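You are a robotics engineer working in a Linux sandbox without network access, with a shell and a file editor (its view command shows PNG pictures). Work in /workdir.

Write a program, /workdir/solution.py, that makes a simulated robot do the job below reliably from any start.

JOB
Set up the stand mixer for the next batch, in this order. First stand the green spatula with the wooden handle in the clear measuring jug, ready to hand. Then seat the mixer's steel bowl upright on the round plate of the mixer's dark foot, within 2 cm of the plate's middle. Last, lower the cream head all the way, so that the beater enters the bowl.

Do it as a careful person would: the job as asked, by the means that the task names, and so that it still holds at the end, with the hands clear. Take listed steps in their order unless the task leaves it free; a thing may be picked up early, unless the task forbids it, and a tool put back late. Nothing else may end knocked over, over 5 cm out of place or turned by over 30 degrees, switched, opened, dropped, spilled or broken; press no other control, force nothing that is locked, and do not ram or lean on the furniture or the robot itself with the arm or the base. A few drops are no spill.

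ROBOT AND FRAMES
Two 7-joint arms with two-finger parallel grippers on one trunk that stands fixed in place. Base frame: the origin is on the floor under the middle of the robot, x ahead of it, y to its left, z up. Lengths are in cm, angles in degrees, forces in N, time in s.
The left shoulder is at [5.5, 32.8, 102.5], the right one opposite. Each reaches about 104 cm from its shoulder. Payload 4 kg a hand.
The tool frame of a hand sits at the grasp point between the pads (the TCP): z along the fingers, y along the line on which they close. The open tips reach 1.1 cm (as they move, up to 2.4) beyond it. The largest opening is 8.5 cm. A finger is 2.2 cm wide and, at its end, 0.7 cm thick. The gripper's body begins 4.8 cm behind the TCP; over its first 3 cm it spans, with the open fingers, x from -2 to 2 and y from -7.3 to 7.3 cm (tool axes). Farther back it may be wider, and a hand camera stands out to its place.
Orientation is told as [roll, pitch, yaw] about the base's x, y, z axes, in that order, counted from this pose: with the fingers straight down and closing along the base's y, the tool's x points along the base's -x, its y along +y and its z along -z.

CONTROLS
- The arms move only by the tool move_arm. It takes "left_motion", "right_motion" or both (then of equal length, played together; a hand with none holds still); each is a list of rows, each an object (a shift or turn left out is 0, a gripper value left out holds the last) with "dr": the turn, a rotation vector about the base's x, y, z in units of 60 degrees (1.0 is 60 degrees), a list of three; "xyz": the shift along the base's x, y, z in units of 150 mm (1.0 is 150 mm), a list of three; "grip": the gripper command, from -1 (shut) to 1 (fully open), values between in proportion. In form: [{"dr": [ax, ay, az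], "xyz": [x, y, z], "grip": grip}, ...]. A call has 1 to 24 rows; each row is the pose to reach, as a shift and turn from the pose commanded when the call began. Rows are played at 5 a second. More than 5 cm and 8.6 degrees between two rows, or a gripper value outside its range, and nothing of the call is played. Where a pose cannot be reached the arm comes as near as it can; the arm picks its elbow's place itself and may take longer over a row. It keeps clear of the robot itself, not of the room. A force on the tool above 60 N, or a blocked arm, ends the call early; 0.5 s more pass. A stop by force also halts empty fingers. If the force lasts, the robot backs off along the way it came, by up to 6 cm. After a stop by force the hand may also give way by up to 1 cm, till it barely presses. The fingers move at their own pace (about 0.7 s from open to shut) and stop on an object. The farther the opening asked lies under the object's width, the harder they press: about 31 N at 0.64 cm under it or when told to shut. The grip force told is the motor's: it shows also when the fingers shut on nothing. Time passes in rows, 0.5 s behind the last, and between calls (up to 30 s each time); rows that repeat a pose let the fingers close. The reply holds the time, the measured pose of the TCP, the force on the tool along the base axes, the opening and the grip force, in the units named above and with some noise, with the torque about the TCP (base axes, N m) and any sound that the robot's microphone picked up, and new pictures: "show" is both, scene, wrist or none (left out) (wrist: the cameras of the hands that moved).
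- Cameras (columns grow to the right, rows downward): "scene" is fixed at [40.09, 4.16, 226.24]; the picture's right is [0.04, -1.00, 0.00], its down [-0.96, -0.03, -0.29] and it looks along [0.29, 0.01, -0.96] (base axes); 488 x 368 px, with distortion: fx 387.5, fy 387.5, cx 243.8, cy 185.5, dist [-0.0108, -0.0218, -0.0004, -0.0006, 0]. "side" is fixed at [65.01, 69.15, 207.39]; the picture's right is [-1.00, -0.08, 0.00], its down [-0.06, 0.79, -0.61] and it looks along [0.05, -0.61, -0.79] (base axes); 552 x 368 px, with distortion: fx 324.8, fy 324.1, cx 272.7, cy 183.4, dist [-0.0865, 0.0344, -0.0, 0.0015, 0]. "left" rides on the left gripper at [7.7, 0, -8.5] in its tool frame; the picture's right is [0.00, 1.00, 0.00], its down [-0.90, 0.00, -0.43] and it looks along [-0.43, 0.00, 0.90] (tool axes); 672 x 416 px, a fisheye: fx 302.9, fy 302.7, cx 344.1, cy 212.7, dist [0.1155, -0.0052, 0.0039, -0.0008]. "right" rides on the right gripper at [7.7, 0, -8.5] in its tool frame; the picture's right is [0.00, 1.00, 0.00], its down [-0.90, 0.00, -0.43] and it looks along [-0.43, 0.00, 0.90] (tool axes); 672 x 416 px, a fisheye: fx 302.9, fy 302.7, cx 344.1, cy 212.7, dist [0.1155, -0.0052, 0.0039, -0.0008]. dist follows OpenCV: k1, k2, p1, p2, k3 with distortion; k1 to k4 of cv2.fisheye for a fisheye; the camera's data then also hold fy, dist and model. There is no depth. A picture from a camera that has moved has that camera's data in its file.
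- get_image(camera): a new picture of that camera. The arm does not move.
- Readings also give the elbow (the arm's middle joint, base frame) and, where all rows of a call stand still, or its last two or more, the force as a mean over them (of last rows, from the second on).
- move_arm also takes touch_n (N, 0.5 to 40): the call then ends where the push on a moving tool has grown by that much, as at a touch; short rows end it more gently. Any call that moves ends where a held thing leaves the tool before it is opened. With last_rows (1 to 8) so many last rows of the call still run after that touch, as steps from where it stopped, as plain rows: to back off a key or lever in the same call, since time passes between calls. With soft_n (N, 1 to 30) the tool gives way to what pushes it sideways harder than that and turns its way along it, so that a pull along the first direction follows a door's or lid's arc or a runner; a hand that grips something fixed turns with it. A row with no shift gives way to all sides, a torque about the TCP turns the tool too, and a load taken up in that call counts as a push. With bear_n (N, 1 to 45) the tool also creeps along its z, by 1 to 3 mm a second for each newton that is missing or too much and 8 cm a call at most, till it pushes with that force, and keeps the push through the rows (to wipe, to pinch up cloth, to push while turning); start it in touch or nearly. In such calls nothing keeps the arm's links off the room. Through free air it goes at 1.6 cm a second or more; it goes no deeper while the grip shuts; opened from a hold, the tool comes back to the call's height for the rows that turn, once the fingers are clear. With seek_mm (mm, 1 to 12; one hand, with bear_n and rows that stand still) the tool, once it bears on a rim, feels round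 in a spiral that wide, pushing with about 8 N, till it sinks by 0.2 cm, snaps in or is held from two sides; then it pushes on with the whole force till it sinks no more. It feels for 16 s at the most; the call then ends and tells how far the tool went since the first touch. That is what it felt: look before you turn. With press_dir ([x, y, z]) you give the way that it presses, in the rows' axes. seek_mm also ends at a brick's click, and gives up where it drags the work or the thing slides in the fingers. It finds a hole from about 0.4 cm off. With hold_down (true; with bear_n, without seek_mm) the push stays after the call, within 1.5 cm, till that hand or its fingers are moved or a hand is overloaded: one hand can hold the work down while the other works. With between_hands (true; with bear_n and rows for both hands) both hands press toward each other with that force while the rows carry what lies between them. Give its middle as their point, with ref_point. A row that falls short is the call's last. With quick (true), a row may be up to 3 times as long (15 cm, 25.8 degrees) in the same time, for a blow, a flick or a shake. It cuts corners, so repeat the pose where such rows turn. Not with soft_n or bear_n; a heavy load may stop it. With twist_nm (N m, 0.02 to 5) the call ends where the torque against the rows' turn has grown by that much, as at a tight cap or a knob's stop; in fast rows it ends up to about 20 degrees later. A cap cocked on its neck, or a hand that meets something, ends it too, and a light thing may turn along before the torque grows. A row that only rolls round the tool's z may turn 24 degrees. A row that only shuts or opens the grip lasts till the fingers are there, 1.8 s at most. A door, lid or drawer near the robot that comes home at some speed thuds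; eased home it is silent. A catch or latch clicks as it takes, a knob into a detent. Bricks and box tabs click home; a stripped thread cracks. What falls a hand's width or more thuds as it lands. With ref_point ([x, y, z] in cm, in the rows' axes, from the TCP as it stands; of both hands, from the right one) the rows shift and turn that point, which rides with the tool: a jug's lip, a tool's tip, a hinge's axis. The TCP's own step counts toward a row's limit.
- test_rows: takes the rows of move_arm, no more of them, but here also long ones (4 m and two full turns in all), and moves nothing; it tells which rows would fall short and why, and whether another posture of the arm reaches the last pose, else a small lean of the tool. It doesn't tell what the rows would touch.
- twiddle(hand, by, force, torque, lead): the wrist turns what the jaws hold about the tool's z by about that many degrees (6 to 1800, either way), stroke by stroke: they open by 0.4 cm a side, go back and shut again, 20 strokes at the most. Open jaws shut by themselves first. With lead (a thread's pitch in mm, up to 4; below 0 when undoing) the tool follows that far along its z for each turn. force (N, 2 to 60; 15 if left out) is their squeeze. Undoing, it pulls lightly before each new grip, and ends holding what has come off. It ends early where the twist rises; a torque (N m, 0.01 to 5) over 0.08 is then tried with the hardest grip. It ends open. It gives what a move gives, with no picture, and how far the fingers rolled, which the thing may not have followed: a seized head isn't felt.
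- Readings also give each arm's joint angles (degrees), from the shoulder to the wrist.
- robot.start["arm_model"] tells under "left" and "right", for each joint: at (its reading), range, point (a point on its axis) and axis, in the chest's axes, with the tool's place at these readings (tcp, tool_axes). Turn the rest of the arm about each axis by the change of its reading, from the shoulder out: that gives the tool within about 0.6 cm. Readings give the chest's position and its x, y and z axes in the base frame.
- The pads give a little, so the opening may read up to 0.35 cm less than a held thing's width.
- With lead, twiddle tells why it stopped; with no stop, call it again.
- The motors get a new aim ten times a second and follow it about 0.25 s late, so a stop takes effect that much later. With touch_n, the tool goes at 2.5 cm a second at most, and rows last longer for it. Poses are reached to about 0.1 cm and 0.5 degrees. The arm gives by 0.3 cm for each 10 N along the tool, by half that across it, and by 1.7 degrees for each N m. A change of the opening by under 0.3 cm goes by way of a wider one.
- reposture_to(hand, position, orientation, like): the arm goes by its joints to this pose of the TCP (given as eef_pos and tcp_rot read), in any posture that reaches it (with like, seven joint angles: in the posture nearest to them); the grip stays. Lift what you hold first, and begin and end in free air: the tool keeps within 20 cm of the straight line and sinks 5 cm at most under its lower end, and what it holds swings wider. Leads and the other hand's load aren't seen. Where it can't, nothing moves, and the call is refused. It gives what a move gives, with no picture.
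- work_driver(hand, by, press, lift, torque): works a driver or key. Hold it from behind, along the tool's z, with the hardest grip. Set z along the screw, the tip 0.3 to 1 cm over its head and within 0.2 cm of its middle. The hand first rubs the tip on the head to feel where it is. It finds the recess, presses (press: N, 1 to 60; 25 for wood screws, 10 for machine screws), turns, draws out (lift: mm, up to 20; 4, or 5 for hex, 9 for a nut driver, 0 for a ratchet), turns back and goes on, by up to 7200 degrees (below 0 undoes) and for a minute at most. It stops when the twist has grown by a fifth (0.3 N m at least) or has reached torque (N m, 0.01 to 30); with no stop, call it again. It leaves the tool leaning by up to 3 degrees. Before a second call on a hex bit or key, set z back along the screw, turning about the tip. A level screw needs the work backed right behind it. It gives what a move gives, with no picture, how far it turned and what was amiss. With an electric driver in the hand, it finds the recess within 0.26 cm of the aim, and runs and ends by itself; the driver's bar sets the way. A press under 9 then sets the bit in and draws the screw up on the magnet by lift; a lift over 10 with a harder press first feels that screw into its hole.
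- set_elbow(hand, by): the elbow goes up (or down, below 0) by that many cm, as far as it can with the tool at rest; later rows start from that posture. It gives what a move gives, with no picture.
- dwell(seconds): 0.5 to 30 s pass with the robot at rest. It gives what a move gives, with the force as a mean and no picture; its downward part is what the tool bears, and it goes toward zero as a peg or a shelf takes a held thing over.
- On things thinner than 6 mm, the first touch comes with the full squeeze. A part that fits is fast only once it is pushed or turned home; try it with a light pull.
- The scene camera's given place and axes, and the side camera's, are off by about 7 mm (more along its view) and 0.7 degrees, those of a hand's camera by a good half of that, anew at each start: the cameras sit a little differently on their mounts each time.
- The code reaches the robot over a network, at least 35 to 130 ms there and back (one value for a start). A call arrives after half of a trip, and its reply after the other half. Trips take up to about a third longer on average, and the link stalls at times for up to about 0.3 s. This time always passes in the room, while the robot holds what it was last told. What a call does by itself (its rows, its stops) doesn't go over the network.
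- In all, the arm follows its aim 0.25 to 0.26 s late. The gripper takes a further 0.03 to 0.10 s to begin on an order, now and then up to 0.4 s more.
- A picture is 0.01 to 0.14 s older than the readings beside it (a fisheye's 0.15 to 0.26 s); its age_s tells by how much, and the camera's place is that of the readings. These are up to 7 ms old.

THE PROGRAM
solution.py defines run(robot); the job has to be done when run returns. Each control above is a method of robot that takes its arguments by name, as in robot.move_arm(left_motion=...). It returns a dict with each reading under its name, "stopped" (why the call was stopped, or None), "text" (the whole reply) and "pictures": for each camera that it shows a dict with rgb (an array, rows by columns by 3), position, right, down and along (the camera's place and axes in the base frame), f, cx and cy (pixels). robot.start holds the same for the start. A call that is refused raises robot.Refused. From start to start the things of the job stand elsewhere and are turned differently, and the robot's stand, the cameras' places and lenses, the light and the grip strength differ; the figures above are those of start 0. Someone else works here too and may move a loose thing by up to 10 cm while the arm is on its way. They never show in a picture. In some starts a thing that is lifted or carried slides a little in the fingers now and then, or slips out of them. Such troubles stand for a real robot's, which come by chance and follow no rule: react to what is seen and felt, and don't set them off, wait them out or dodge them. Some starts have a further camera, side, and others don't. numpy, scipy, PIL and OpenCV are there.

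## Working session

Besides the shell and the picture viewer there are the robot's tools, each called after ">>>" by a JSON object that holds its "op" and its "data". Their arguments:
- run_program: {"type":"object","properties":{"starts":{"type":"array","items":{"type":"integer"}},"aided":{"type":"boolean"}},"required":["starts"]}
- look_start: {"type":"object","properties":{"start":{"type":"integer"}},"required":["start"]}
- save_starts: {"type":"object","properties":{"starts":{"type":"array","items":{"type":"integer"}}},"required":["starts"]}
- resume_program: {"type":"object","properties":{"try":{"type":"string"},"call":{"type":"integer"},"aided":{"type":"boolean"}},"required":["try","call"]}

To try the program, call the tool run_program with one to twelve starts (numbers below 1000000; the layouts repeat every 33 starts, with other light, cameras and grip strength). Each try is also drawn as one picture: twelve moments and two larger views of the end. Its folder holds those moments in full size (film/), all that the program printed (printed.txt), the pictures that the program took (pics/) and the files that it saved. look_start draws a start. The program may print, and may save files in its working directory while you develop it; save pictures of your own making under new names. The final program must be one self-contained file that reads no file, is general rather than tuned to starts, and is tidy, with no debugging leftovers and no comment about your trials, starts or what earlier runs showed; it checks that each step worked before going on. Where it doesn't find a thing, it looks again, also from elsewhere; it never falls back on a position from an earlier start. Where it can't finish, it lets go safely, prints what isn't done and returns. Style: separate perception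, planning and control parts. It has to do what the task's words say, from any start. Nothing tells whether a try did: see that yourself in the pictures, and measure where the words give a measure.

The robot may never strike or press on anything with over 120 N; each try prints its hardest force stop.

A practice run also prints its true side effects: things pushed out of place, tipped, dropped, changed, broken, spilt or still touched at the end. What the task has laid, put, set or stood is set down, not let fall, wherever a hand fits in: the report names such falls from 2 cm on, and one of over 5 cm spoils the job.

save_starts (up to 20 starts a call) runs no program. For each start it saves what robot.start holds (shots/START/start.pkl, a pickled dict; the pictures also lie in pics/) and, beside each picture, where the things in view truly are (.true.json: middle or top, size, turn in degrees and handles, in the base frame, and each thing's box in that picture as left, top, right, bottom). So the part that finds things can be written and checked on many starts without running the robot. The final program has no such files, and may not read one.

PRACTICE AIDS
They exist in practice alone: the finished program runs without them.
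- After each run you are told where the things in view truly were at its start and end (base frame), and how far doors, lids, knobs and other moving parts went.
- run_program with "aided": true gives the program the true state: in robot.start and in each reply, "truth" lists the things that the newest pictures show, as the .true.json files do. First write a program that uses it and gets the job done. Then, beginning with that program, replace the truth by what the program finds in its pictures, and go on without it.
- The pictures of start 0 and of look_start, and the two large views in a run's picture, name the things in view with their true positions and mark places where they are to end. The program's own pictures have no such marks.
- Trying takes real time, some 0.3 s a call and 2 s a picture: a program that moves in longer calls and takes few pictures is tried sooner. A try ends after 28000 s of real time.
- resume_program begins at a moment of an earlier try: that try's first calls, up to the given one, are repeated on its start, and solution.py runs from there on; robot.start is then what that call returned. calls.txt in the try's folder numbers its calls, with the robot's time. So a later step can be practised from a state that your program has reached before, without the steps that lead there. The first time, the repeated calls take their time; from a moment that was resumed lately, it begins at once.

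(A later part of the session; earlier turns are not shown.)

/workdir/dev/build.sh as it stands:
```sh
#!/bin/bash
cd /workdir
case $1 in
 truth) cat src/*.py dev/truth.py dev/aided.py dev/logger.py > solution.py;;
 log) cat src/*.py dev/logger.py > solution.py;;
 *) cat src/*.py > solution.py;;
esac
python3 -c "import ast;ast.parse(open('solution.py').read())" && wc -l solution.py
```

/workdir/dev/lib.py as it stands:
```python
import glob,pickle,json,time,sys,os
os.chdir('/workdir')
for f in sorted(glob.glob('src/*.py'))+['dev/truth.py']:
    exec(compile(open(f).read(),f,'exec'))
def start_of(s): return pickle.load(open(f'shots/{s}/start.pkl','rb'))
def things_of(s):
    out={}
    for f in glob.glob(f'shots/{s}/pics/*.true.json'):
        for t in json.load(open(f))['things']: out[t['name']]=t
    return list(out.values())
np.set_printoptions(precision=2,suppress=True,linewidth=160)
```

```bash
cd /workdir; cat dev/sim.py dev/why.py dev/aided.py dev/logger.py dev/truth.py dev/logs.py
```

```text
"""Kinematic stand-in: planning only. usage: sim.py mode first last [variants]"""
exec(open('/workdir/dev/lib.py').read())
import copy, builtins
VERB=int(os.environ.get('V',0))
def print(*a,**k):
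    if VERB or str(a[0]).startswith(('Trouble','Not','#')): builtins.print(*a,**k,flush=True)
class W: pass
def clear_of(sc,name,pose):
    sh=np.array([[5.5,32.8,102],[5.5,-32.8,102]])
    s2=replace(sc,**{name:None},edge=None)
    balls=placed(pose,{'spatula':SPATULA_BALLS,'bowl':BOWL_BALLS,'jug':np.array([(0,0,z,5.8) for z in (5,10)]+[(*(heading(sc.jug_handles[0])*9+EZ*8),1.5)])}[name])
    g=min((d(balls[:,:3])-balls[:,3]).min() for n,d in obstacles(s2,sh) if n not in('worktop','unseen'))
    x=carry(inv(sc.edge),origin(pose))[0]
    return g>0 and {'spatula':1,'bowl':6,'jug':6}[name]<x<52
class SimHand(Hand):
    def __init__(s,robot,name,readings): Hand0.__init__(s,robot,name,readings); s.q=np.radians(robot.start[name+'_joint angles']); s.op=8.5
    tool=property(lambda s:s.arm.forward(s.q[None])[0][0]); posture=property(lambda s:s.q); opening=property(lambda s:s.op)
    def grip(s,o):
        s.op=o
        if o==0:
            for n,w in(('spatula',1.8),('bowl',.7)):
                l=carry(inv(getattr(W.sc,n)),origin(s.tool))
                if (n=='spatula' and abs(l[1])<2 and abs(l[2])<4 and abs(l[0])<13) or (n=='bowl' and abs(norm(l[:2])-9.8)<1.5 and l[2]<15):
                    W.hold=(s,n,inv(s.tool)@getattr(W.sc,n)); s.op=w
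                    if n=='bowl':
                        ax=unit(np.cross(EZ,origin(W.sc.bowl)-origin(s.tool))); g=origin(s.tool); W.sag=inv(s.tool)@shift(g)@about(ax,W.rng.uniform(2,12)*DEG)@shift(-g)@s.tool
        elif W.hold and W.hold[0] is s:
            n=W.hold[1]; W.hold=None; p=getattr(W.sc,n)
            if n=='bowl': W.sc.bowl=standing(*origin(p)[:2],yaw_of(p),PLATE_TOP if off_centre(p,W.sc.mixer)<6 else 0)
            elif abs(p[2,0])<.5: W.sc.spatula=standing(*origin(p)[:2],yaw_of(p),.65)
    def moved(s):
        W.steps+=1
        if W.hold and W.hold[0] is s:
            _,n,h=W.hold
            if n=='bowl' and W.sag is not None: W.hold=(s,n,W.sag@h); W.sag=None; h=W.hold[2]
            setattr(W.sc,n,s.tool@h)
            if n==W.slip and W.rng.random()<(.06 if n=='spatula' else .03):
                p=s.tool@h
                for k in range(200):
                    new=standing(*(origin(p)[:2]+W.rng.normal(size=2)*(3+k/10)),yaw_of(p)+W.rng.normal()*.5,.65 if n=='spatula' else 0)
                    if clear_of(W.sc,n,new): break
                print('  SLIP',n,origin(p),origin(new),yaw_of(new)/DEG); setattr(W.sc,n,new); W.hold=None; s.op=0; W.slip=None; raise Trouble('slipped')
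        n=W.mover
        if n and norm(origin(s.tool)-origin(getattr(W.sc,n))-EZ*(0 if n=='spatula' else 15))<(25 if n=='jug' else 17):
            for k in range(50):
                new=shift(heading(W.rng.uniform(0,7))*W.rng.uniform(6,10))@getattr(W.sc,n)@about(EZ,W.rng.normal()*.2)
                if clear_of(W.sc,n,new): print('  MOVE',n,origin(new)); setattr(W.sc,n,new); break
            W.mover=None
    def feel(s,poses,touch):
        for a,b in zip([s.tool]+poses,poses):
            m,r=difference(a,b); n=int(max(norm(m)/(.5 if m[2]<-.9*norm(m) else 2),norm(r)/.1))+1
            for k in range(1,n+1):
                s.q,ok=s.arm.solve(s.q[None],between(a,b,k/n)[None],4); s.q=s.q[0]; s.moved()
                if W.hold and W.hold[0] is s and m[2]<-.9*norm(m):
                    p=getattr(W.sc,W.hold[1])
                    low=min(carry(p,SPATULA_TIP)[2]-.4,origin(p)[2]-.6) if W.hold[1]=='spatula' else origin(p)[2]-(PLATE_TOP if off_centre(p,W.sc.mixer)<6 else 0)
                    if low<WORKTOP: return True
                if s.op==1.7:
                    l=carry(inv(W.sc.mixer),carry(s.tool,EZ*.9))-HINGE; W.sc.head_angle=max(0,np.arctan2(l[2],-l[0])-np.arctan2(BAR[2],-BAR[0]))
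                    if W.sc.head_angle==0: return True
        return False
    def hop(s,q,splits=2):
        q0=s.q; W.hops+=1
        for t in (.33,.66,1): s.q=q0+(q-q0)*t; s.moved()
Hand0=Hand; Hand=SimHand
Rig.look=lambda s,*a,**k:[1]; Rig.first_views=lambda s:[1]
class Eyes:
    def __init__(s): s.s=Scene()
    def scene(s): return s.s
    def focus(s,v): return origin(W.sc.mixer)+EZ*10
    def track(s,n,v):
        setattr(s.s,n,shift(W.rng.normal(size=3)*[.05,.05,0])@getattr(W.sc,n))
        if n=='jug': s.s.jug_handles=W.sc.jug_handles+np.array([-.2,0,.2])
        return True
    find=track
    def map_room(s,v): s.s.edge=W.sc.edge; s.s.bag=W.sc.bag
    def jug_places(s,v): return [origin(W.sc.jug)]
    def jug_near(s,p,v): return s.track('jug',v)
    def put(s,n,p): setattr(s.s,n,p)
    def forget(s,n): setattr(s.s,n,None)
    def in_hand(s,n,p,t,v): return getattr(W.sc,n)
    def spatula_in_jug(s,v): return W.sc.spatula[2,0]<-.7
    def see_head(s,v): s.s.head_angle=W.sc.head_angle
class R: pass
def room(s):
    import re
    f=glob.glob(f'runs/*_start{s}/detail.txt')+glob.glob(f'runs/*_start{s}/printed.txt')
    for g in f:
        m=re.search(r'edge \[([^\]]*)\] (\S+) bag \(array\(\[([^\]]*)\]',open(g).read())
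        if m: e=[float(x) for x in m[1].split()]; b=[float(x) for x in m[3].split(',')]; y=float(m[2])*DEG; return standing(*e[:2],y),standing(*b[:2],y)
    return standing(50,0),standing(92,-56)
if __name__=='__main__':
  mode=sys.argv[1]
  for seed in map(int,sys.argv[2:]):
    s=seed%100; robot=R(); robot.start=start_of(s); W.sc=truth_scene(things_of(s)); W.sc.edge,W.sc.bag=room(s)
    W.rng=np.random.default_rng(seed); W.hold=None; W.steps=W.hops=0; W.sag=None
    W.slip=W.rng.choice(['spatula','spatula','bowl']) if 's' in mode else None; W.mover=W.rng.choice(['spatula','jug','bowl']) if 'm' in mode else None
    t=time.time(); print('# seed',seed,W.slip,W.mover,end=' '); run(robot); print('#  hops',W.hops,'%.0fs'%(time.time()-t))
import sys; args=sys.argv[1:]; __name__='x'
exec(open('/workdir/dev/sim.py').read())
from collections import Counter
LAST=[]
_bp=best_plan
def best_plan(posture,legs,dislike,stay,dead):
    r=_bp(posture,legs,dislike,stay,dead); LAST.append((posture,legs,dislike,stay,r)); return r
def explain(posture,legs,dislike,stay,r):
    arm=legs[0].space.arm; n=len(dislike)
    ok=np.logical_and.reduce([arm.reaches(l.goal) for l in legs]); pick=np.flatnonzero(ok)
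    if stay:
        here=np.repeat(arm.forward(posture[None])[0],n,0); legs=[Leg('here',here,Space(arm,[])),replace(legs[0],steps=4)]+legs[1:]
    builtins.print('   ',arm.hand,[l.name for l in legs][-3:],'stay' if stay else '', 'n',n,'reach',len(pick),'plan',r and round(r.cost,1),end=' ')
    if not len(pick): builtins.print(); return
    pick=pick[:1500]; worst={}
    for si,(tool,space) in enumerate(stations(legs,pick)):
        for s in space.solids:
            g=replace(space,solids=[s]).hand_gaps(tool,pick)
            for k,part in enumerate(('pad','load','hand')): worst[s[0],part,si]=np.minimum(worst.get((s[0],part,si),99),g[:,k])
    keys=list(worst); M=np.array([worst[k] for k in keys]); best=np.argsort(-M.min(0))
    builtins.print('free',(M.min(0)>0).sum(),'best',[(pick[b].item(),round(M[:,b].min().item(),1),keys[M[:,b].argmin()]) for b in best[:3]])
    good=pick[M.min(0)>0][:60]
    if len(good) and not r:
        q=arm.seeds(legs[0].goal[good],10) if not stay else np.tile(posture,(len(good),1,1)); g=np.repeat(good,q.shape[1]); q,arr=arm.solve(q.reshape(-1,7),legs[0].goal[g],14); why=Counter(); alive=arr.copy(); why['noik']=int((~arr).sum())
        for i,(tool,space) in enumerate(stations(legs,g)):
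            q,arr=arm.solve(q,tool,3); pts=arm.forward(q)[1]; why['ik',i]+=int((alive&~arr).sum()); alive&=arr
            for s in space.solids:
                bad=replace(space,solids=[s]).link_gap(pts)<=0; why[s[0]]+=int((alive&bad).sum()); alive&=~bad
        builtins.print('        ',+why,'alive',alive.sum())
for seed in map(int,args[1:]):
    mode=args[0]
    s=seed%100; robot=R(); robot.start=start_of(s); W.sc=truth_scene(things_of(s)); W.sc.edge,W.sc.bag=room(s)
    W.rng=np.random.default_rng(seed); W.hold=None; W.steps=W.hops=0; W.sag=None
    W.slip=W.rng.choice(['spatula','spatula','bowl']) if 's' in mode else None; W.mover=W.rng.choice(['spatula','jug','bowl']) if 'm' in mode else None
    job=Job(robot)
    for k in range(5):
        LAST.clear()
        try: job.carry_on(); builtins.print(seed,'ok'); break
        except Trouble as t:
            if 'slipped' in str(t): continue
            f=lambda p:f'({p[0,3]:.0f},{p[1,3]:.0f},{yaw_of(p)/DEG:.0f})'
            builtins.print(seed,t,*[n+f(getattr(W.sc,n)) for n in('spatula','jug','bowl','mixer','bag','edge')],'jh %.0f'%(W.sc.jug_handles[0]/DEG))
            for x in [x for x in LAST if x[4] is None][-2:]: explain(*x)
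            break

# ---------------- dev: truth eyes
class Eyes:
    truth = {}
    def __init__(self): self.s = Scene(); self.last={}
    def T(self):
        return truth_scene(list(Eyes.truth.values()))
    def scene(self): return self.s
    def focus(self, views): LOG.note('focus',views); return origin(self.T().mixer)+EZ*10
    def upd(self,name):
        new=getattr(self.T(),name); old=getattr(self.s,name)
        if new is not None and old is not None and apart(origin(new),origin(old))>.7: print('   MOVED',name,origin(old),origin(new),(yaw_of(new)-yaw_of(old))/DEG)
        if new is not None: setattr(self.s,name,new)
        if name=='jug': self.s.jug_handles=self.T().jug_handles
        return new is not None
    def find(self,name,views): LOG.note('find '+name,views); return self.upd(name)
    def track(self,name,views): LOG.note('track '+name,views); return self.upd(name)
    def map_room(self,views):
        LOG.note('map_room',views)
        b=Belief.initial()
        for n in ('mixer','bowl'): b=b.placing(n,getattr(self.s,n)).fitted(n,views)
        self.s.edge=front_edge(b,views)
        c=pattern_votes(b,'bag',views,vec(-20,-125,90),vec(115,125,90),1)
        if c and c[0][1]>.3: self.s.bag=b.placing('bag',c[0][0]).fitted('bag',views).poses['bag']
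        print('edge',origin(self.s.edge),yaw_of(self.s.edge)/DEG,'bag',c and (origin(c[0][0]),c[0][1]))
    def jug_places(self,views):
        LOG.note('jug_places',views)
        return [origin(self.T().jug)+vec(1.5,-1,0)]
    def jug_near(self,place,views): LOG.note('jug_near',views,place=place); return self.upd('jug')
    def put(self,name,pose): setattr(self.s,name,pose)
    def forget(self,name): setattr(self.s,name,None)
    def in_hand(self,name,pose,tool,views):
        LOG.note('in_hand '+name,views,pose=pose,tool=tool)
        t=Eyes.truth['silicone spatula' if name=='spatula' else 'mixer bowl']
        if name=='spatula':
            c=np.array(t['centre']); x=unit(c-t['handles'][0]); y=pose[:3,1]; new=frame(c,np.cross(x,y),x)
            new=shift(c-origin(pose))@pose if abs(x@pose[:3,0])>np.cos(3*DEG) else new
        else:
            c=np.array(t['centre']); new=pose
            ax=tool[:3,1]*0+unit(np.cross(EZ,origin(pose)-origin(tool)))
            g=origin(tool); best=min(((norm(carry(shift(g)@about(ax,a)@shift(-g)@pose,vec(1.85,0,7.5))-c),a) for a in np.arange(-12,12,.5)*DEG))
            new=shift(g)@about(ax,best[1])@shift(-g)@pose; new=shift(c-carry(new,vec(1.85,0,7.5)))@new
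        d=difference(pose,new); print('   in hand',name,d[0],d[1]/DEG,'tilt',t['tilt'],'open',[LOG.views[v.number]['own'] for v in views])
        return new
    def spatula_in_jug(self,views):
        LOG.note('spatula_in_jug',views,pose=self.s.spatula); t=Eyes.truth['silicone spatula']; print('   ',t); return t['centre'][2]>99
    def see_head(self,views):
        LOG.note('see_head',views); self.s.head_angle=self.T().head_angle; return self.s.head_angle

# ---------------- dev: logging
import pickle, time
np.set_printoptions(precision=2,suppress=True,linewidth=160)
import builtins
_detail=open('detail.txt','w')
def print(*a,**k):
    builtins.print(*a,**k,file=_detail,flush=True)
    t=' '.join(map(str,a))
    if not t.startswith((' ','==','edge')) or 'MOVED' in t or 'SOUND' in t or ('stopped' in t and 'as was asked' not in t) or t.startswith('== end'): builtins.print(t[:220])
class Log:
    def __init__(s): s.views=[]; s.notes=[]; s.truth={}
    def note(s,what,views,**kw): s.notes.append((what,[v.number for v in views],dict(s.truth),kw))
    def save(s): pickle.dump((s.views,s.notes),open('log.pkl','wb'))
LOG=Log()
_view=Rig.view
def view(self,camera,picture):
    v=_view(self,camera,picture); v.number=len(LOG.views)
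    own=[h.opening for h in self.hands if h.name==camera]
    d={k:x for k,x in picture.items() if k!='rgb'}; d['png']=cv2.imencode('.png',np.asarray(picture['rgb']))[1].tobytes()
    LOG.views.append(dict(camera=camera,picture=d,balls=np.vstack([h.balls for h in self.hands if h.name!=camera]),own=own,truth=dict(LOG.truth),tools={h.name:h.tool for h in self.hands},q={h.name:h.posture for h in self.hands},clock=self.robot.clock))
    return v
Rig.view=view
class Spy:
    def __init__(s,robot): s.r=robot; s.start=robot.start; s.Refused=robot.Refused; s.n=0; s.take(robot.start); s.clock=0
    def take(s,r):
        t=r.get('truth')
        if isinstance(t,dict): t=t.get('things',t)
        for x in t or []: LOG.truth[x['name']]=x
        s.clock=r.get('clock',getattr(s,'clock',0))
    def __getattr__(s,k):
        def f(**kw):
            s.n+=1
            try: r=getattr(s.r,k)(**kw)
            except s.Refused as e: print(f'   [{s.n}] refused {k}',str(e)[:150]); raise
            s.take(r)
            if r.get('stopped'): print(f'   [{s.n}] {k} stopped:',r['stopped'][:200])
            if 'icrophone' in r.get('text','') or 'sound' in r.get('text',''): print(f'   [{s.n}] SOUND',[l for l in r['text'].split('\n') if 'icrophone' in l or 'sound' in l])
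            return r
        return f
def timed(name):
    f=getattr(Job,name)
    def g(self,*a,**k):
        print(f'== {name} call {self.rig.robot.n} t={self.rig.robot.clock:.0f} cpu={time.process_time():.0f}'); return f(self,*a,**k)
    g.__name__=name; setattr(Job,name,g)
for n in ('survey','stand_spatula','seat_bowl','lower_head'): timed(n)
_run=run
def run(robot):
    if hasattr(Eyes,'truth'): Eyes.truth=LOG.truth
    spy=Spy(robot)
    try: _run(spy)
    finally: LOG.save(); print(f'== end call {spy.n} t={spy.clock:.0f} cpu={time.process_time():.0f} pictures {len(LOG.views)}')
def truth_scene(things, start=None):
    t={x['name']:x for x in things}; s=Scene()
    h=t.get('stand mixer head')
    if h:
        ax=np.array(h['axis']); m=t.get('stand mixer')
        yaw=np.arctan2(ax[1],ax[0])-np.pi/2
        d=np.array(h['pivot'])-h['handles'][0]
        if abs(h['now']-50)<2 and m: yaw=(yaw+wrapped(np.radians(m['yaw']+90)-yaw)*.5)
        p=np.array(h['pivot'])-heading(yaw)*HINGE[0]; s.mixer=standing(p[0],p[1],yaw); s.head_angle=h['now']*DEG
    b=t.get('mixer bowl')
    if b: s.bowl=standing(*b['centre'][:2],b['yaw']*DEG,b['centre'][2]-97.5)@shift(-EX*1.85)
    j=t.get('jug')
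    if j: s.jug=standing(*j['top'][:2]); s.jug_handles=np.array([j['yaw']*DEG])
    p=t.get('silicone spatula')
    if p:
        s.spatula=standing(*p['centre'][:2],p['yaw']*DEG,.65)
        if p['centre'][2]>90.9:
            x=unit(np.array(p['centre'])-p['handles'][0]); y=unit(np.cross(EZ,x)); s.spatula=frame(np.array(p['centre']),np.cross(x,y),x)
    return s
exec(open('/workdir/dev/lib.py').read()); exec(open('/workdir/dev/vis.py').read())
class Run:
    def __init__(s,name):
        s.name=name; s.raw,s.notes=pickle.load(open(f'data/{name}.pkl','rb')); s.cache={}
    def view(s,i):
        if i not in s.cache:
            r=s.raw[i]; p=dict(r['picture']); p['rgb']=cv2.imdecode(np.frombuffer(p['png'],np.uint8),1)
            if len(s.cache)>14: s.cache.pop(next(iter(s.cache)))
            s.cache[i]=View(r['camera'],p,r['balls'],*r['own']); s.cache[i].number=i
        return s.cache[i]
    def img(s,i): return cv2.imdecode(np.frombuffer(s.raw[i]['picture']['png'],np.uint8),1)[:,:,::-1].copy()
def all_runs(pat='*'): return sorted(os.path.basename(f)[:-4] for f in glob.glob(f'data/{pat}.pkl'))
```

```bash
cd /workdir; export OMP_NUM_THREADS=1; (timeout 500 python3 dev/sim.py x 0 1 2 3 4 5 6 7 8 9 10 11 > /tmp/s1.txt 2>&1 & timeout 500 python3 dev/sim.py x 12 13 14 15 16 17 18 19 20 21 22 > /tmp/s2.txt 2>&1; wait); cat /tmp/s1.txt /tmp/s2.txt; dev/build.sh truth
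```

```text
# seed 0 None None #  hops 52 9s
# seed 1 None None #  hops 52 11s
# seed 2 None None #  hops 52 12s
# seed 3 None None #  hops 47 12s
# seed 4 None None #  hops 46 13s
# seed 5 None None #  hops 56 8s
# seed 6 None None #  hops 54 9s
# seed 7 None None #  hops 51 8s
# seed 8 None None #  hops 53 14s
# seed 9 None None #  hops 48 10s
# seed 10 None None #  hops 48 10s
# seed 11 None None #  hops 65 12s
# seed 12 None None #  hops 58 10s
# seed 13 None None #  hops 57 8s
# seed 14 None None #  hops 51 7s
# seed 15 None None #  hops 46 9s
# seed 16 None None #  hops 51 16s
# seed 17 None None #  hops 59 8s
# seed 18 None None #  hops 75 15s
# seed 19 None None #  hops 68 14s
# seed 20 None None #  hops 45 8s
# seed 21 None None #  hops 51 9s
# seed 22 None None #  hops 53 15s
1961 solution.py
```

```bash
cd /workdir; cat src/30_models.py src/32_view.py
```

```text
# ======================================================================================
# Perception: how the things look
# ======================================================================================

AROUND = unit(np.array([side for side in itertools.product((-1, 0, 1), repeat=3) if any(side)]))


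class Body:
    """A convex piece of a thing, whose silhouette shows as an edge of the given look."""

    def __init__(self, points, look, clear=False, pose=np.eye(4)):
        self.look, self.clear, self.window = look, clear, None
        self.points = carry(pose, points[ConvexHull(points).vertices])
        sides = AROUND @ pose[:3, :3].T
        self.planes = np.c_[sides, -(self.points @ sides.T).max(0)]

    def curve(self, eye):
        """The silhouette seen from `eye`, counterclockwise."""
        towards = unit(self.points - eye)
        ahead = towards.mean(0)
        seen = towards @ frame(eye, ahead, np.roll(ahead, 1) * [1, -1, 1] + 0.01)[:3, :3]
        if seen[:, 2].min() < 0.05:
            return self.points[:0]
        order = ConvexHull(seen[:, :2] / seen[:, 2:]).vertices[::-1]
        return self.points[np.r_[order, order[0]]]

    def blocks(self, eye, points):
        """Whether the piece stands between the eye and each of the points."""
        at_eye = self.planes[:, :3] @ eye + self.planes[:, 3] + 0.45
        at_point = points @ self.planes[:, :3].T + self.planes[:, 3] + 0.45
        crossing = at_eye / (at_eye - at_point + 1e-9)
        enters = np.where(at_eye > 0, np.where(at_point < 0, crossing, 2), 0).max(1)
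        leaves = np.where((at_eye <= 0) & (at_point > 0), crossing, 1).min(1)
        return enters < leaves


@dataclass
class Ring:
    """A level circle on a thing; with `window`, it shows only through that other ring."""
    radius: float
    height: float
    look: str
    window: object = None
    clear = True

    def curve(self, eye):
        return circle(self.radius, self.height)

    def lets_see(self, eye, points):
        part = (self.height - points[:, 2:]) / (eye[2] - points[:, 2:])
        return (eye[2] > self.height) & (norm((points + (eye - points) * part)[:, :2]) < self.radius - 0.3)


def rounded(corners, radius):
    """Points on a solid that is grown by `radius` from the given corners."""
    return (np.array(corners, float)[:, None] + radius * AROUND).reshape(-1, 3)


def prism(profile, half_width):
    """The corners of a solid with this (x, z) profile."""
    return [(x, y, z) for x, z in profile for y in (-half_width, half_width)]


def slab(outline, half_thickness):
    """The corners of a flat piece with this (x, half width) outline."""
    return np.array([(x, side * y, z) for x, y in outline for side in (-1, 1)
                     for z in (-half_thickness, half_thickness)])


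def revolved(profile, count=32):
    return np.vstack([circle(radius, height, count) for radius, height in profile])


def mixer_base():
    corners = [(x, y, 0) for x in (-7.9, 19.2) for y in (-8.4, 8.4)]
    foot = np.vstack([revolved([(2.6, 0.2), (3.2, 1.0), (3.2, 2.4), (2.8, 3.3), (1.8, 3.7)], 16) + corner
                      for corner in corners])
    column = rounded(prism([(13.5, 2), (21, 2), (21, 21.6), (13.5, 21.6)], 4.4), 1.0)
    return [Body(foot, "dark"), Body(column, "dark"), Ring(PLATE_RADIUS, PLATE_TOP, "bright")]


def mixer_head(pose=np.eye(4)):
    housing = rounded(prism([(1.5, 1), (-26.5, 1), (-26.5, 6.0), (-21.2, 10.3), (1.5, 10.3)], 5.2), 1.0)
    hub = revolved([(4.3, -2.2), (4.3, -0.1)], 24) - EX * 20.4
    bar = rounded([BAR - EY * BAR_HALF, BAR + EY * BAR_HALF], 0.55)
    return [Body(housing, "cream", pose=pose), Body(hub, "dark", pose=pose), Body(bar, "dark", pose=pose)]


RIM = Ring(BOWL_RADIUS, BOWL_HEIGHT, "line")
MODELS = {
    "mixer": mixer_base() + mixer_head(head_pose(np.eye(4), HEAD_RAISED)),
    "base": mixer_base(),
    "head": mixer_head(),
    "bowl": [RIM, Ring(4.0, 0.9, "line", RIM),
             Body(revolved([(4.5, 0), (7.0, 2.0), (8.5, 4.2), (9.4, 7.0), (9.8, 10), (BOWL_RADIUS, BOWL_HEIGHT)]),
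                  "step")],
    "jug": [Ring(JUG_RING, JUG_FLOOR, "thread"), Ring(JUG_RADIUS, JUG_HEIGHT, "faint"),
            Body(revolved([(4.6, 0.1), (JUG_RADIUS, JUG_HEIGHT)]), "faint", clear=True)],
    "spatula": [Body(slab([(3.3, 1.1), (4.6, 2.0), (6.4, 2.6), (12.5, 2.7), (13.3, 1.6)], 0.3), "green", True),
                Body(slab([(-13.3, 0.3), (-12.9, 0.7), (-12, 0.9), (3.3, 0.7)], 0.45), "brown", True)],
    "bag": [Body(np.array(prism([(-6.8, 0), (6.8, 0), (6.8, 29.6), (-6.8, 29.6)], 12.8)), "brown")],
}


def finger_pieces(opening):
    """Convex pieces, in the tool frame, that cover the fingers as the hand's camera sees them."""
    half, tip = opening / 2, finger_reach(opening)
    pad = [(half, tip), (half + 0.8, tip), (half + 1.5, tip - 3), (half, tip - 4.5)]
    links = [(half + 0.2, tip - 4.6), (half + 2.6, tip - 4.9), (half / 2 + 4, -7), (half / 2 + 4, -9.5), (0.6, -9.5)]
    pieces = [np.array([(x * depth, side * y, z) for y, z in outline for x in (-1, 1)])
              for outline, depth in ((pad, 1.1), (links, 1.6)) for side in (-1, 1)]
    return pieces + [np.array([(x, y, z) for x in (-2, 2) for y in (-4, 4) for z in (-6.4, -9)])]


# ======================================================================================
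# Perception: pictures
# ======================================================================================

def sample(image, pixels):
    """The image's values at a two-dimensional array of pixel places."""
    pixels = pixels.astype(np.float32)
    return cv2.remap(image, pixels[..., 0], pixels[..., 1], cv2.INTER_LINEAR, borderMode=cv2.BORDER_REPLICATE)


class View:
    """One picture, with its camera's data and a mask of the pixels that the robot doesn't hide."""

    def __init__(self, camera, picture, arm_balls, opening=None):
        self.camera, self.picture = camera, picture
        self.nominal = frame(np.array(picture["position"]), np.array(picture["along"]), np.array(picture["right"]))
        rgb = np.asarray(picture["rgb"], np.float32)
        red, green, blue = np.moveaxis(np.log(cv2.GaussianBlur(rgb, (0, 0), 0.9) + 12), -1, 0)
        over_red, over_blue = green - red, green - blue
        over_red, over_blue = over_red - np.median(over_red), over_blue - np.median(over_blue)
        self.light = np.log(cv2.GaussianBlur(rgb.mean(-1), (0, 0), 0.6) + 12)
        self.green = np.clip(np.minimum(over_red, over_blue), 0, 0.35)
        self.brown = np.clip(np.minimum(-1.5 * over_red, over_blue), 0, 0.4)
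        self.yellow = np.clip(over_blue - over_red / 2, -0.2, 0.3)
        self.colourful = np.maximum(np.abs(over_red), np.abs(over_blue))
        self.free = self.unhidden(arm_balls, opening)

    def project(self, local):
        """Pixels for points in the camera's frame."""
        data = self.picture
        k, (x, y, z) = data["dist"], np.moveaxis(local, -1, 0)
        if data["model"] == "fisheye":
            r = np.hypot(x, y) + 1e-9
            t = np.minimum(np.arctan2(r, z), 1.5)
            scale = t * np.polyval([k[3], k[2], k[1], k[0], 1], t * t) / r
            x, y = x * scale, y * scale
        else:
            x, y = x / np.maximum(z, 1), y / np.maximum(z, 1)
            r2 = np.minimum(x * x + y * y, 1.6)
            scale = np.polyval([k[4], k[1], k[0], 1], r2)
            x, y = (x * scale + 2 * k[2] * x * y + k[3] * (r2 + 2 * x * x),
                    y * scale + 2 * k[3] * x * y + k[2] * (r2 + 2 * y * y))
        return np.stack([data["f"] * x + data["cx"], data["fy"] * y + data["cy"]], -1)

    def unhidden(self, arm_balls, opening):
        hidden = np.zeros(self.light.shape, np.uint8)
        pieces = [carry(inv(self.nominal), rounded([ball[:3]], ball[3])) for ball in arm_balls]
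        pieces = [piece for piece in pieces if piece[:, 2].min() > 1]
        if opening is not None:
            to_camera = inv(shift(LENS) @ about(EY, -LENS_TILT) @ about(EZ, np.pi / 2))
            pieces += [carry(to_camera, np.vstack([piece, (piece + np.roll(piece, 2, 0)) / 2]))
                       for piece in finger_pieces(opening)]
        for piece in pieces:
            cv2.fillConvexPoly(hidden, cv2.convexHull(self.project(piece).clip(-3000, 3000).astype(np.int32)), 1)
        hidden = cv2.dilate(hidden, np.ones((3, 3) if opening is None else (17, 17), np.uint8))
        if opening is not None:
            column, row = np.meshgrid(*map(np.arange, hidden.shape[::-1]))
            hidden[np.hypot(column - self.picture["cx"], row - self.picture["cy"]) > 1.2 * self.picture["f"]] = 1
        return np.pad(1.0 - hidden[2:-2, 2:-2], 2).astype(np.float32)

    @cached_property
    def dark(self):
        """From -1 to 1: how much each pixel looks like the mixer's dark parts."""
        return np.clip((np.median(self.light[self.free > 0]) - 0.42 - self.light) / 0.2, -1, 1)

    def strength(self, look, pixels):
        """How much each step along each row of pixels, from inside to outside, looks like that edge."""
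        def rise(image):
            profile = sample(image, pixels)
            return np.roll(profile, -1, 1) - np.roll(profile, 1, 1)

        def crest():
            profile = sample(self.light, pixels)
            return 2 * profile - np.roll(profile, -2, 1) - np.roll(profile, 2, 1)
        contrast = {
            "dark": lambda: rise(self.light) / 0.15,
            "bright": lambda: -rise(self.light) / 0.15,
            "step": lambda: np.abs(rise(self.light)) / 0.08,
            "cream": lambda: np.hypot(rise(self.light), 3 * rise(self.yellow)) / 0.12,
            "green": lambda: -rise(self.green) / 0.08,
            "brown": lambda: -rise(self.brown) / 0.08,
            "line": lambda: np.hypot(rise(self.light), crest()) / 0.1,
            "thread": lambda: np.abs(crest()) / 0.08,
            "faint": lambda: np.hypot(rise(self.light), 0.7 * crest()) / 0.04,
        }[look]()
        return np.maximum(contrast, 0)


@dataclass
class Edges:
    """Points of a thing's outline in one view, and the edges found across the outline there."""
    camera: str
    slopes: np.ndarray      # pixels that a point goes outward, by the thing's pose and the camera's
    offsets: np.ndarray     # pixels from each point to its edge
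    weights: np.ndarray
    scale: np.ndarray       # pixels in a centimetre
    support: np.ndarray     # how much more of an edge there is at each point than beside it
    part: np.ndarray


def outline(view, eye, pose, model, blockers):
    """The thing's visible outline: points and directions in its own frame, and their pieces' numbers."""
    local_eye, found = carry(inv(pose), origin(eye)), []
    spacing = max(0.4, 3 * norm(local_eye) / view.picture["f"])
    for number, piece in enumerate(model):
        curve = piece.curve(local_eye)
        if len(curve) < 2:
            continue
        run = np.r_[0, np.cumsum(norm(np.diff(curve, axis=0)))]
        at = np.arange(spacing / 2, run[-1], spacing)
        index = np.searchsorted(run, at) - 1
        along = unit(curve[index + 1] - curve[index])
        points = curve[index] + along * (at - run[index])[:, None]
        seen = np.ones(len(points), bool)
        if piece.window:
            seen = piece.window.lets_see(local_eye, points)
        others = [] if piece.window else [(pose, other) for other in model if other is not piece]
        for place, other in others + blockers:
            if not other.clear:
                seen &= ~other.blocks(carry(inv(place), origin(eye)), carry(inv(place) @ pose, points))
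        found.append(np.c_[points, along, np.full(len(points), number)][seen])
    found = np.vstack(found + [np.empty((0, 7))])
    return found[:, :3], found[:, 3:6], found[:, 6].astype(int)


def find_edges(view, eye, pose, model, blockers, reach):
    """Look for the thing's edges within about `reach` cm of where this pose puts them."""
    points, along, part = outline(view, eye, pose, model, blockers)
    relative = inv(eye) @ pose
    local = carry(relative, points)
    pixels = view.project(local)
    seen = (sample(view.free, pixels[None])[0] > 0.5) & (local[:, 2] > 2) if len(points) else np.zeros(0, bool)
    if seen.sum() < 6:
        return None
    points, along, part, local, pixels = (values[seen] for values in (points, along, part, local, pixels))
    jacobian = np.stack([view.project(local + 0.01 * axis) - pixels for axis in np.eye(3)], -1) / 0.01
    tangent = unit((jacobian @ (along @ relative[:3, :3].T)[..., None])[..., 0])
    normal = tangent[:, ::-1] * [-1, 1]
    outward = (normal[:, None] @ jacobian)[:, 0]
    own = outward @ relative[:3, :3]
    slopes = np.c_[own, np.cross(points, own), -outward, -np.cross(local, outward)]

    scale = view.picture["f"] / norm(local)
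    width = np.maximum(reach * scale, 1.5)
    steps = np.arange(-int(2 * width.max()) - 9, int(2 * width.max()) + 10)
    rows = pixels[:, None] + steps[:, None] * normal[:, None]
    strength = np.zeros(rows.shape[:2])
    for number in np.unique(part):
        here = part == number
        strength[here] = np.mean([view.strength(model[number].look, rows[here] + aside * tangent[here, None])
                                  for aside in (-1, 0, 1)], 0)
    strength[:, :2] = strength[:, -2:] = 0
    strength *= sample(view.free, rows)
    before, after = np.roll(strength, 1, 1), np.roll(strength, -1, 1)
    peaks = np.where((strength >= before) & (strength > after), strength ** 2 / (1 + strength ** 2), 0)
    best = (peaks * np.exp(-0.5 * (steps / width[:, None]) ** 2)).argmax(1)
    at = np.arange(len(best)), best
    offsets = steps[best] + 0.5 * (after - before)[at] / (2 * strength - before - after + 1e-6)[at]

    near = np.maximum(1.3, 0.15 * scale)[:, None]
    on, *beside = ((peaks * np.exp(-0.5 * ((steps - centre * near) / near) ** 2)).max(1) for centre in (0, -4, 4))
    return Edges(view.camera, slopes, offsets.clip(steps[0], steps[-1]), peaks[at], scale,
                 on - np.mean(beside, 0), part)


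# ======================================================================================
# Perception: what is believed
# ======================================================================================

CAMERAS = ("scene", "side") + HANDS
SLOTS = {name: slice(6 * i, 6 * i + 6) for i, name in enumerate(CAMERAS + tuple(MODELS))}
LOOSE = np.array([4, 4, 0.1, 0.2 * DEG, 0.2 * DEG, 15 * DEG])
NUDGED = np.array([0.15, 0.15, 0, 0, 0, 0.2 * DEG])


@dataclass
class Belief:
    """The poses of the things and the errors of the cameras' mounts, with their joint covariance."""
    poses: dict
    covariance: np.ndarray

    @classmethod
    def initial(cls):
        fixed, riding = [0.6, 0.6, 1.2] + [0.6 * DEG] * 3, [0.3, 0.3, 0.5] + [0.35 * DEG] * 3
        spreads = np.concatenate([fixed, fixed, riding, riding] + [LOOSE] * len(MODELS))
        return cls({camera: np.eye(4) for camera in CAMERAS}, np.diag(spreads ** 2))

    def eye(self, view):
        return view.nominal @ self.poses[view.camera]

    def placing(self, name, pose, spread=LOOSE, pivot=None):
        """The belief with this thing put anew, loose by `spread` in its own frame or the pivot's."""
        lever = np.eye(4) if pivot is None else inv(pose) @ pivot
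        turn = lever[:3, :3]
        mapping = np.block([[turn, np.cross(origin(lever), turn.T).T], [np.zeros((3, 3)), turn]])
        covariance, slot = self.covariance.copy(), SLOTS[name]
        covariance[slot], covariance[:, slot] = 0, 0
        covariance[slot, slot] = mapping @ np.diag(np.square(spread)) @ mapping.T
        return Belief({**self.poses, name: pose}, covariance)

    def loosened(self, name, spread):
        covariance = self.covariance.copy()
        covariance[SLOTS[name], SLOTS[name]] += np.diag(np.square(spread))
        return Belief(self.poses, covariance)

    def without(self, name):
        return Belief({key: pose for key, pose in self.poses.items() if key != name}, self.covariance)

    def doubt(self, name):
        """The spread of a thing's place in cm."""
        return np.sqrt(np.trace(self.covariance[SLOTS[name], SLOTS[name]][:2, :2]))

    def blockers(self, name):
        return [(pose, piece) for other, pose in self.poses.items() if other != name
                for piece in MODELS.get(other, ()) if not piece.clear]

    def edges(self, name, views, reach):
        found = [find_edges(view, self.eye(view), self.poses[name], MODELS[name], self.blockers(name), reach)
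                 for view in views]
        return [edges for edges in found if edges]

    def fitted(self, name, views, reaches=(1.6, 1.0, 0.6, 0.3, 0.2)):
        """The belief after drawing the thing's outline onto the edges of the views."""
        prior, state, now = inv(self.covariance), np.zeros(len(self.covariance)), self
        for reach in reaches:
            rows, offsets, weights, scales = [np.empty((0, len(state)))], [[]], [[]], [[]]
            for edges in now.edges(name, views, reach):
                row = np.zeros((len(edges.slopes), len(state)))
                row[:, SLOTS[name]], row[:, SLOTS[edges.camera]] = edges.slopes[:, :6], edges.slopes[:, 6:]
                error = np.hypot(0.6, (0.05 + 0.25 * reach) * edges.scale)
                rows.append(row)
                offsets.append(edges.offsets)
                weights.append(edges.weights * min(1, 40 / len(row)) / error ** 2)
                scales.append(np.maximum(0.5 * reach * edges.scale, 1))
            rows, offsets, weights, scales = map(np.concatenate, (rows, offsets, weights, scales))
            step = np.zeros_like(state)
            for widening in (3, 1.5, 1):
                robust = weights / (1 + ((offsets - rows @ step) / (scales * widening)) ** 2)
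                information = prior + rows.T @ (rows * robust[:, None])
                step = np.linalg.solve(information, rows.T @ (robust * offsets) - prior @ state)
            state = state + step
            now = Belief({key: pose @ shift(state[SLOTS[key]][:3]) @ spin(state[SLOTS[key]][3:])
                          for key, pose in self.poses.items()}, inv(information))
        return now
```

```bash
cd /workdir; cat src/34_search.py dev/lib.py dev/vis.py dev/tile.py
```

```text
# ======================================================================================
# Perception: searching
# ======================================================================================

@dataclass
class Patch:
    """A rectangle of places on the worktop, on which pictures are laid out flat."""
    low: np.ndarray
    high: np.ndarray
    step: float
    border: float       # the maps reach this much farther than the places

    def places(self, height=0.0, padded=False):
        pad = self.pad if padded else 0
        x, y = (low + self.step * np.arange(-pad, int((high - low) / self.step) + pad)
                for low, high in zip(self.low[:2], self.high[:2]))
        return vec(x[:, None], y, WORKTOP + height)

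    @property
    def pad(self):
        return int(self.border / self.step) + 1

    def flatten(self, belief, name, view, image, height):
        """The image as it lies at this height, and where that level is in plain view."""
        eye, places = belief.eye(view), self.places(height, padded=True)
        local = (places - origin(eye)) @ eye[:3, :3]
        pixels = view.project(local)
        stride = max(1, int(1 / self.step))
        coarse = places[::stride, ::stride]
        seen = (sample(view.free, pixels) * (local[..., 2] > 2))[::stride, ::stride] > 0.5
        for pose, piece in belief.blockers(name):
            seen[seen] = ~piece.blocks(carry(inv(pose), origin(eye)), carry(inv(pose), coarse[seen]))
        seen = np.kron(seen, np.ones((stride, stride), np.float32))[:len(places), :places.shape[1]]
        return sample(image, pixels), seen

    def offset(self, padded, point):
        """For each place, the map's value at that offset from it."""
        i, j = self.pad + np.round(point[:2] / self.step).astype(int)
        return padded[i:len(padded) + i - 2 * self.pad, j:padded.shape[1] + j - 2 * self.pad]

    def peaks(self, score, count, radius=3.0):
        """Indices of the best local maxima."""
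        top = np.argwhere((score == ndimage.maximum_filter(score, int(2 * radius / self.step) + 1)) & (score > 0))
        return [tuple(index) for index in top[np.argsort(-score[tuple(top.T)])[:count]]]


def frame_points(low, high, height, spacing=4.0):
    """Points along the sides of a level rectangle."""
    corners = np.array([low, (high[0], low[1]), high, (low[0], high[1]), low], float)
    points = np.vstack([np.linspace(a, b, max(int(norm(b - a) / spacing), 1), endpoint=False)
                        for a, b in zip(corners, corners[1:])])
    return vec(*points.T, height)


def greenness(view):
    return np.clip(view.green / 0.1 - 1, -1, 1)


def brownness(view):
    return np.clip(view.brown / 0.12 - 1, -1, 1)


def darkness(view):
    return view.dark


# Points of a thing, the colour that they should have (or lack, with a weight below 0), and a weight.
PATTERNS = {
    "mixer": [(frame_points((-9, -9.5), (20, 9.5), 3), darkness, 1.0),
              (frame_points((-14, -14.5), (25.5, 14.5), 1), darkness, -1.0),
              (frame_points((-2, -2), (2, 2), 3), darkness, -0.15),
              (frame_points((15, -2), (19, 2), 14), darkness, 0.2),
              (frame_points((15, -3), (21, 3), 33), darkness, -0.3),
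              (frame_points((7, -3), (13, 3), 43), darkness, -0.3)],
    "spatula": [(frame_points((6, -1.5), (12, 1.5), 0.6, 1.5), greenness, 1.0),
                (frame_points((1, -4.5), (15.5, 4.5), 0.6, 3), greenness, -0.5),
                (vec(np.arange(-12, 2.5, 1.5), 0, 0.6), brownness, 0.8),
                (frame_points((-15.5, -2.8), (1, 2.8), 0.6, 3), brownness, -0.3)],
    "bag": [(frame_points((-5.5, -11.5), (5.5, 11.5), height), brownness, 0.5) for height in (2, 28)]
           + [(frame_points((-10, -16), (10, 16), height), brownness, -0.15) for height in (2, 28)],
}


def pattern_votes(belief, name, views, low, high, count):
    """Poses at which the views show the thing's pattern of colours, the best first, with their scores."""
    patch = Patch(low, high, 0.75 if name == "spatula" else 1.25, 32)
    maps = {}
    for points, colour, _ in PATTERNS[name]:
        if (colour, points[0, 2]) not in maps:
            flats = [patch.flatten(belief, name, view, colour(view), points[0, 2]) for view in views]
            seen = sum(seen for _, seen in flats)
            maps[colour, points[0, 2]] = ((sum(flat * seen for flat, seen in flats) - 0.2 * (seen == 0))
                                          / np.maximum(seen, 1)).astype(np.float32)
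    yaws = np.arange(0, 360, 6) * DEG
    scores = np.array([sum(weight / len(points) * sum(patch.offset(maps[colour, points[0, 2]], point)
                                                      for point in carry(about(EZ, yaw), points))
                           for points, colour, weight in PATTERNS[name]) for yaw in yaws])
    scores /= sum(abs(weight) for _, _, weight in PATTERNS[name])
    places, score = patch.places(SPATULA_MID if name == "spatula" else 0), scores.max(0)
    score[norm(places[..., :2]) < 38] = 0
    return [(shift(places[at]) @ about(EZ, yaws[scores[(slice(None), *at)].argmax()]), score[at])
            for at in patch.peaks(score, count)]


def ring_map(patch, belief, name, view, ring):
    """For each place, how clearly the view shows this ring of a thing that stands there."""
    blur = 0.4 * patch.step * view.picture["f"] / norm(origin(view.nominal) - (patch.low + patch.high) / 2)
    flat, seen = patch.flatten(belief, name, view, cv2.GaussianBlur(view.light, (0, 0), max(blur, 0.1)), ring.height)
    dx, dy, dxx, dxy, dyy = (ndimage.gaussian_filter(flat, 1.0, order)
                             for order in ((1, 0), (0, 1), (2, 0), (1, 1), (0, 2)))
    slope = 0 if ring.look == "thread" else 0.7
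    energy = slope * (dx * dx + dy * dy) + dxx * dxx + dyy * dyy
    floor = 0.5 * cv2.GaussianBlur(energy, (0, 0), 1.5 / patch.step) + 0.006 ** 2
    crossing = []
    for c, s, _ in heading(np.arange(12) * 15 * DEG):
        power = slope * (c * dx + s * dy) ** 2 + (c * c * dxx + 2 * c * s * dxy + s * s * dyy) ** 2
        crossing.append(power / (power + floor) * seen)
    total = 0
    for step in range(48):
        sector = (step + 1) // 2
        point = heading(step * 7.5 * DEG) * ring.radius
        total = total + patch.offset(crossing[sector % 12], point) - patch.offset(crossing[(sector + 6) % 12], point)
    return total / 48


def ring_votes(belief, name, views, low, high, count, height=0.0):
    """Poses at which the views show the rings of the bowl or the jug, the best first, with their scores."""
    patch = Patch(low, high, 0.3 if name == "jug" else 0.5, 11)
    rings = [replace(piece, height=piece.height + height) for piece in MODELS[name] if isinstance(piece, Ring)]
    places, score = patch.places(height), 0
    for view in views:
        first, second = (ring_map(patch, belief, name, view, ring) for ring in rings)
        here = ndimage.maximum_filter(first + 0.7 * ndimage.maximum_filter(second, 3), 3)
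        score = score + np.maximum(here, 0) ** 2
    score = np.sqrt(score)
    for other, radius in (("bowl", 13), ("mixer", 14)):
        if other != name and other in belief.poses and not height:
            score[apart(places, origin(belief.poses[other])) < radius] = 0
    score[norm(places[..., :2]) < 38] = 0
    return [(shift(places[at]), score[at]) for at in patch.peaks(score, count)]


def front_edge(belief, views):
    """The worktop's front edge: the clearest long line that has the things behind it."""
    things = np.array([origin(belief.poses[name]) for name in ("mixer", "bowl", "jug") if name in belief.poses])
    middle = things[0]
    patch = Patch(middle - 90, middle + 90, 0.6, 0)
    flats = [patch.flatten(belief, "", view, view.light, 0) for view in views]
    slopes = [(*(ndimage.gaussian_filter(flat, 1.2, order) for order in ((1, 0), (0, 1))), seen)
              for flat, seen in flats]
    corner, best = patch.places(padded=True)[0, 0], (-np.inf, None)
    for yaw in bearing(middle) + np.arange(-60, 61, 1.5) * DEG:
        across, along = heading(yaw), heading(yaw + np.pi / 2)
        depths = np.arange(36, max((things @ across).min() - 4, 37), 0.6)
        line = depths[:, None, None] * across + (middle @ along + np.arange(-55, 56, 2))[:, None] * along
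        cells = (line - corner)[..., 1::-1] / patch.step
        score = 0
        for dx, dy, seen in slopes:
            step, cross = (sample((dx * v[0] + dy * v[1]).astype(np.float32), cells) for v in (across, along))
            clear = (np.tanh(np.abs(step) / 0.03) - np.tanh(np.abs(cross) / 0.03)) * sample(seen, cells)
            score = score + ndimage.maximum_filter1d(clear.mean(1), 3)
        if score.max() > best[0]:
            best = score.max(), standing(*(across * depths[score.argmax()])[:2], yaw)
    return best[1]
import glob,pickle,json,time,sys,os
os.chdir('/workdir')
for f in sorted(glob.glob('src/*.py'))+['dev/truth.py']:
    exec(compile(open(f).read(),f,'exec'))
def start_of(s): return pickle.load(open(f'shots/{s}/start.pkl','rb'))
def things_of(s):
    out={}
    for f in glob.glob(f'shots/{s}/pics/*.true.json'):
        for t in json.load(open(f))['things']: out[t['name']]=t
    return list(out.values())
np.set_printoptions(precision=2,suppress=True,linewidth=160)
sys.path.insert(0,'dev')
from cam import load as loadpic, grid as tiles
def start_views(s,cams=('scene','side')):
    st=start_of(s); arms={h:Arm(st,h) for h in HANDS}
    balls={h:arms[h].balls(np.radians(st[h+'_joint angles']),OPEN) for h in HANDS}
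    return st,[View(c,st['pictures'][c],np.vstack([b for h,b in balls.items() if h!=c]),OPEN if c in HANDS else None) for c in cams]
def draw(view,belief,names=None,scale=1.,text='',mask=True):
    im=np.asarray(view.picture['rgb'])[:,:,::-1].copy()
    im=cv2.resize(im,None,fx=scale,fy=scale,interpolation=cv2.INTER_CUBIC)
    if mask:
        cs,_=cv2.findContours(cv2.resize((view.free<.5).astype(np.uint8),im.shape[1::-1],interpolation=0),cv2.RETR_LIST,cv2.CHAIN_APPROX_SIMPLE); cv2.drawContours(im,cs,-1,(255,128,0),1)
    for n in names or [k for k in belief.poses if k in MODELS]:
        eye=belief.eye(view); p,_,part=outline(view,eye,belief.poses[n],MODELS[n],belief.blockers(n))
        if not len(p): continue
        px=(view.project(carry(inv(eye)@belief.poses[n],p))+.5)*scale-.5
        for x,y in px.clip(-99,9999): cv2.circle(im,(int(round(x)),int(round(y))),1 if scale>1.3 else 0,{'jug':(255,0,255),'bowl':(0,255,255)}.get(n,(0,0,255)),-1)
    cv2.putText(im,text,(4,16),0,.5,(0,0,255),2)
    return im
import sys,cv2,numpy as np,os
out,cols,scale,flip=sys.argv[1],int(sys.argv[2]),float(sys.argv[3]),int(sys.argv[4])
ims=[]
for f in sys.argv[5:]:
    im=cv2.imread(f)
    if flip and ('left' in f or 'right' in f): im=im[::-1,::-1].copy()
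    im=cv2.resize(im,None,fx=scale,fy=scale,interpolation=cv2.INTER_CUBIC if scale>1 else cv2.INTER_AREA)
    cv2.putText(im,os.path.basename(f)[:-4],(5,18),0,.55,(0,0,255),2); ims.append(im)
H=max(i.shape[0] for i in ims);W=max(i.shape[1] for i in ims)
ims=[np.pad(i,((0,H-i.shape[0]),(0,W-i.shape[1]),(0,0))) for i in ims]
while len(ims)%cols: ims.append(np.zeros_like(ims[0]))
cv2.imwrite(out,np.vstack([np.hstack(ims[i:i+cols]) for i in range(0,len(ims),cols)]))
```

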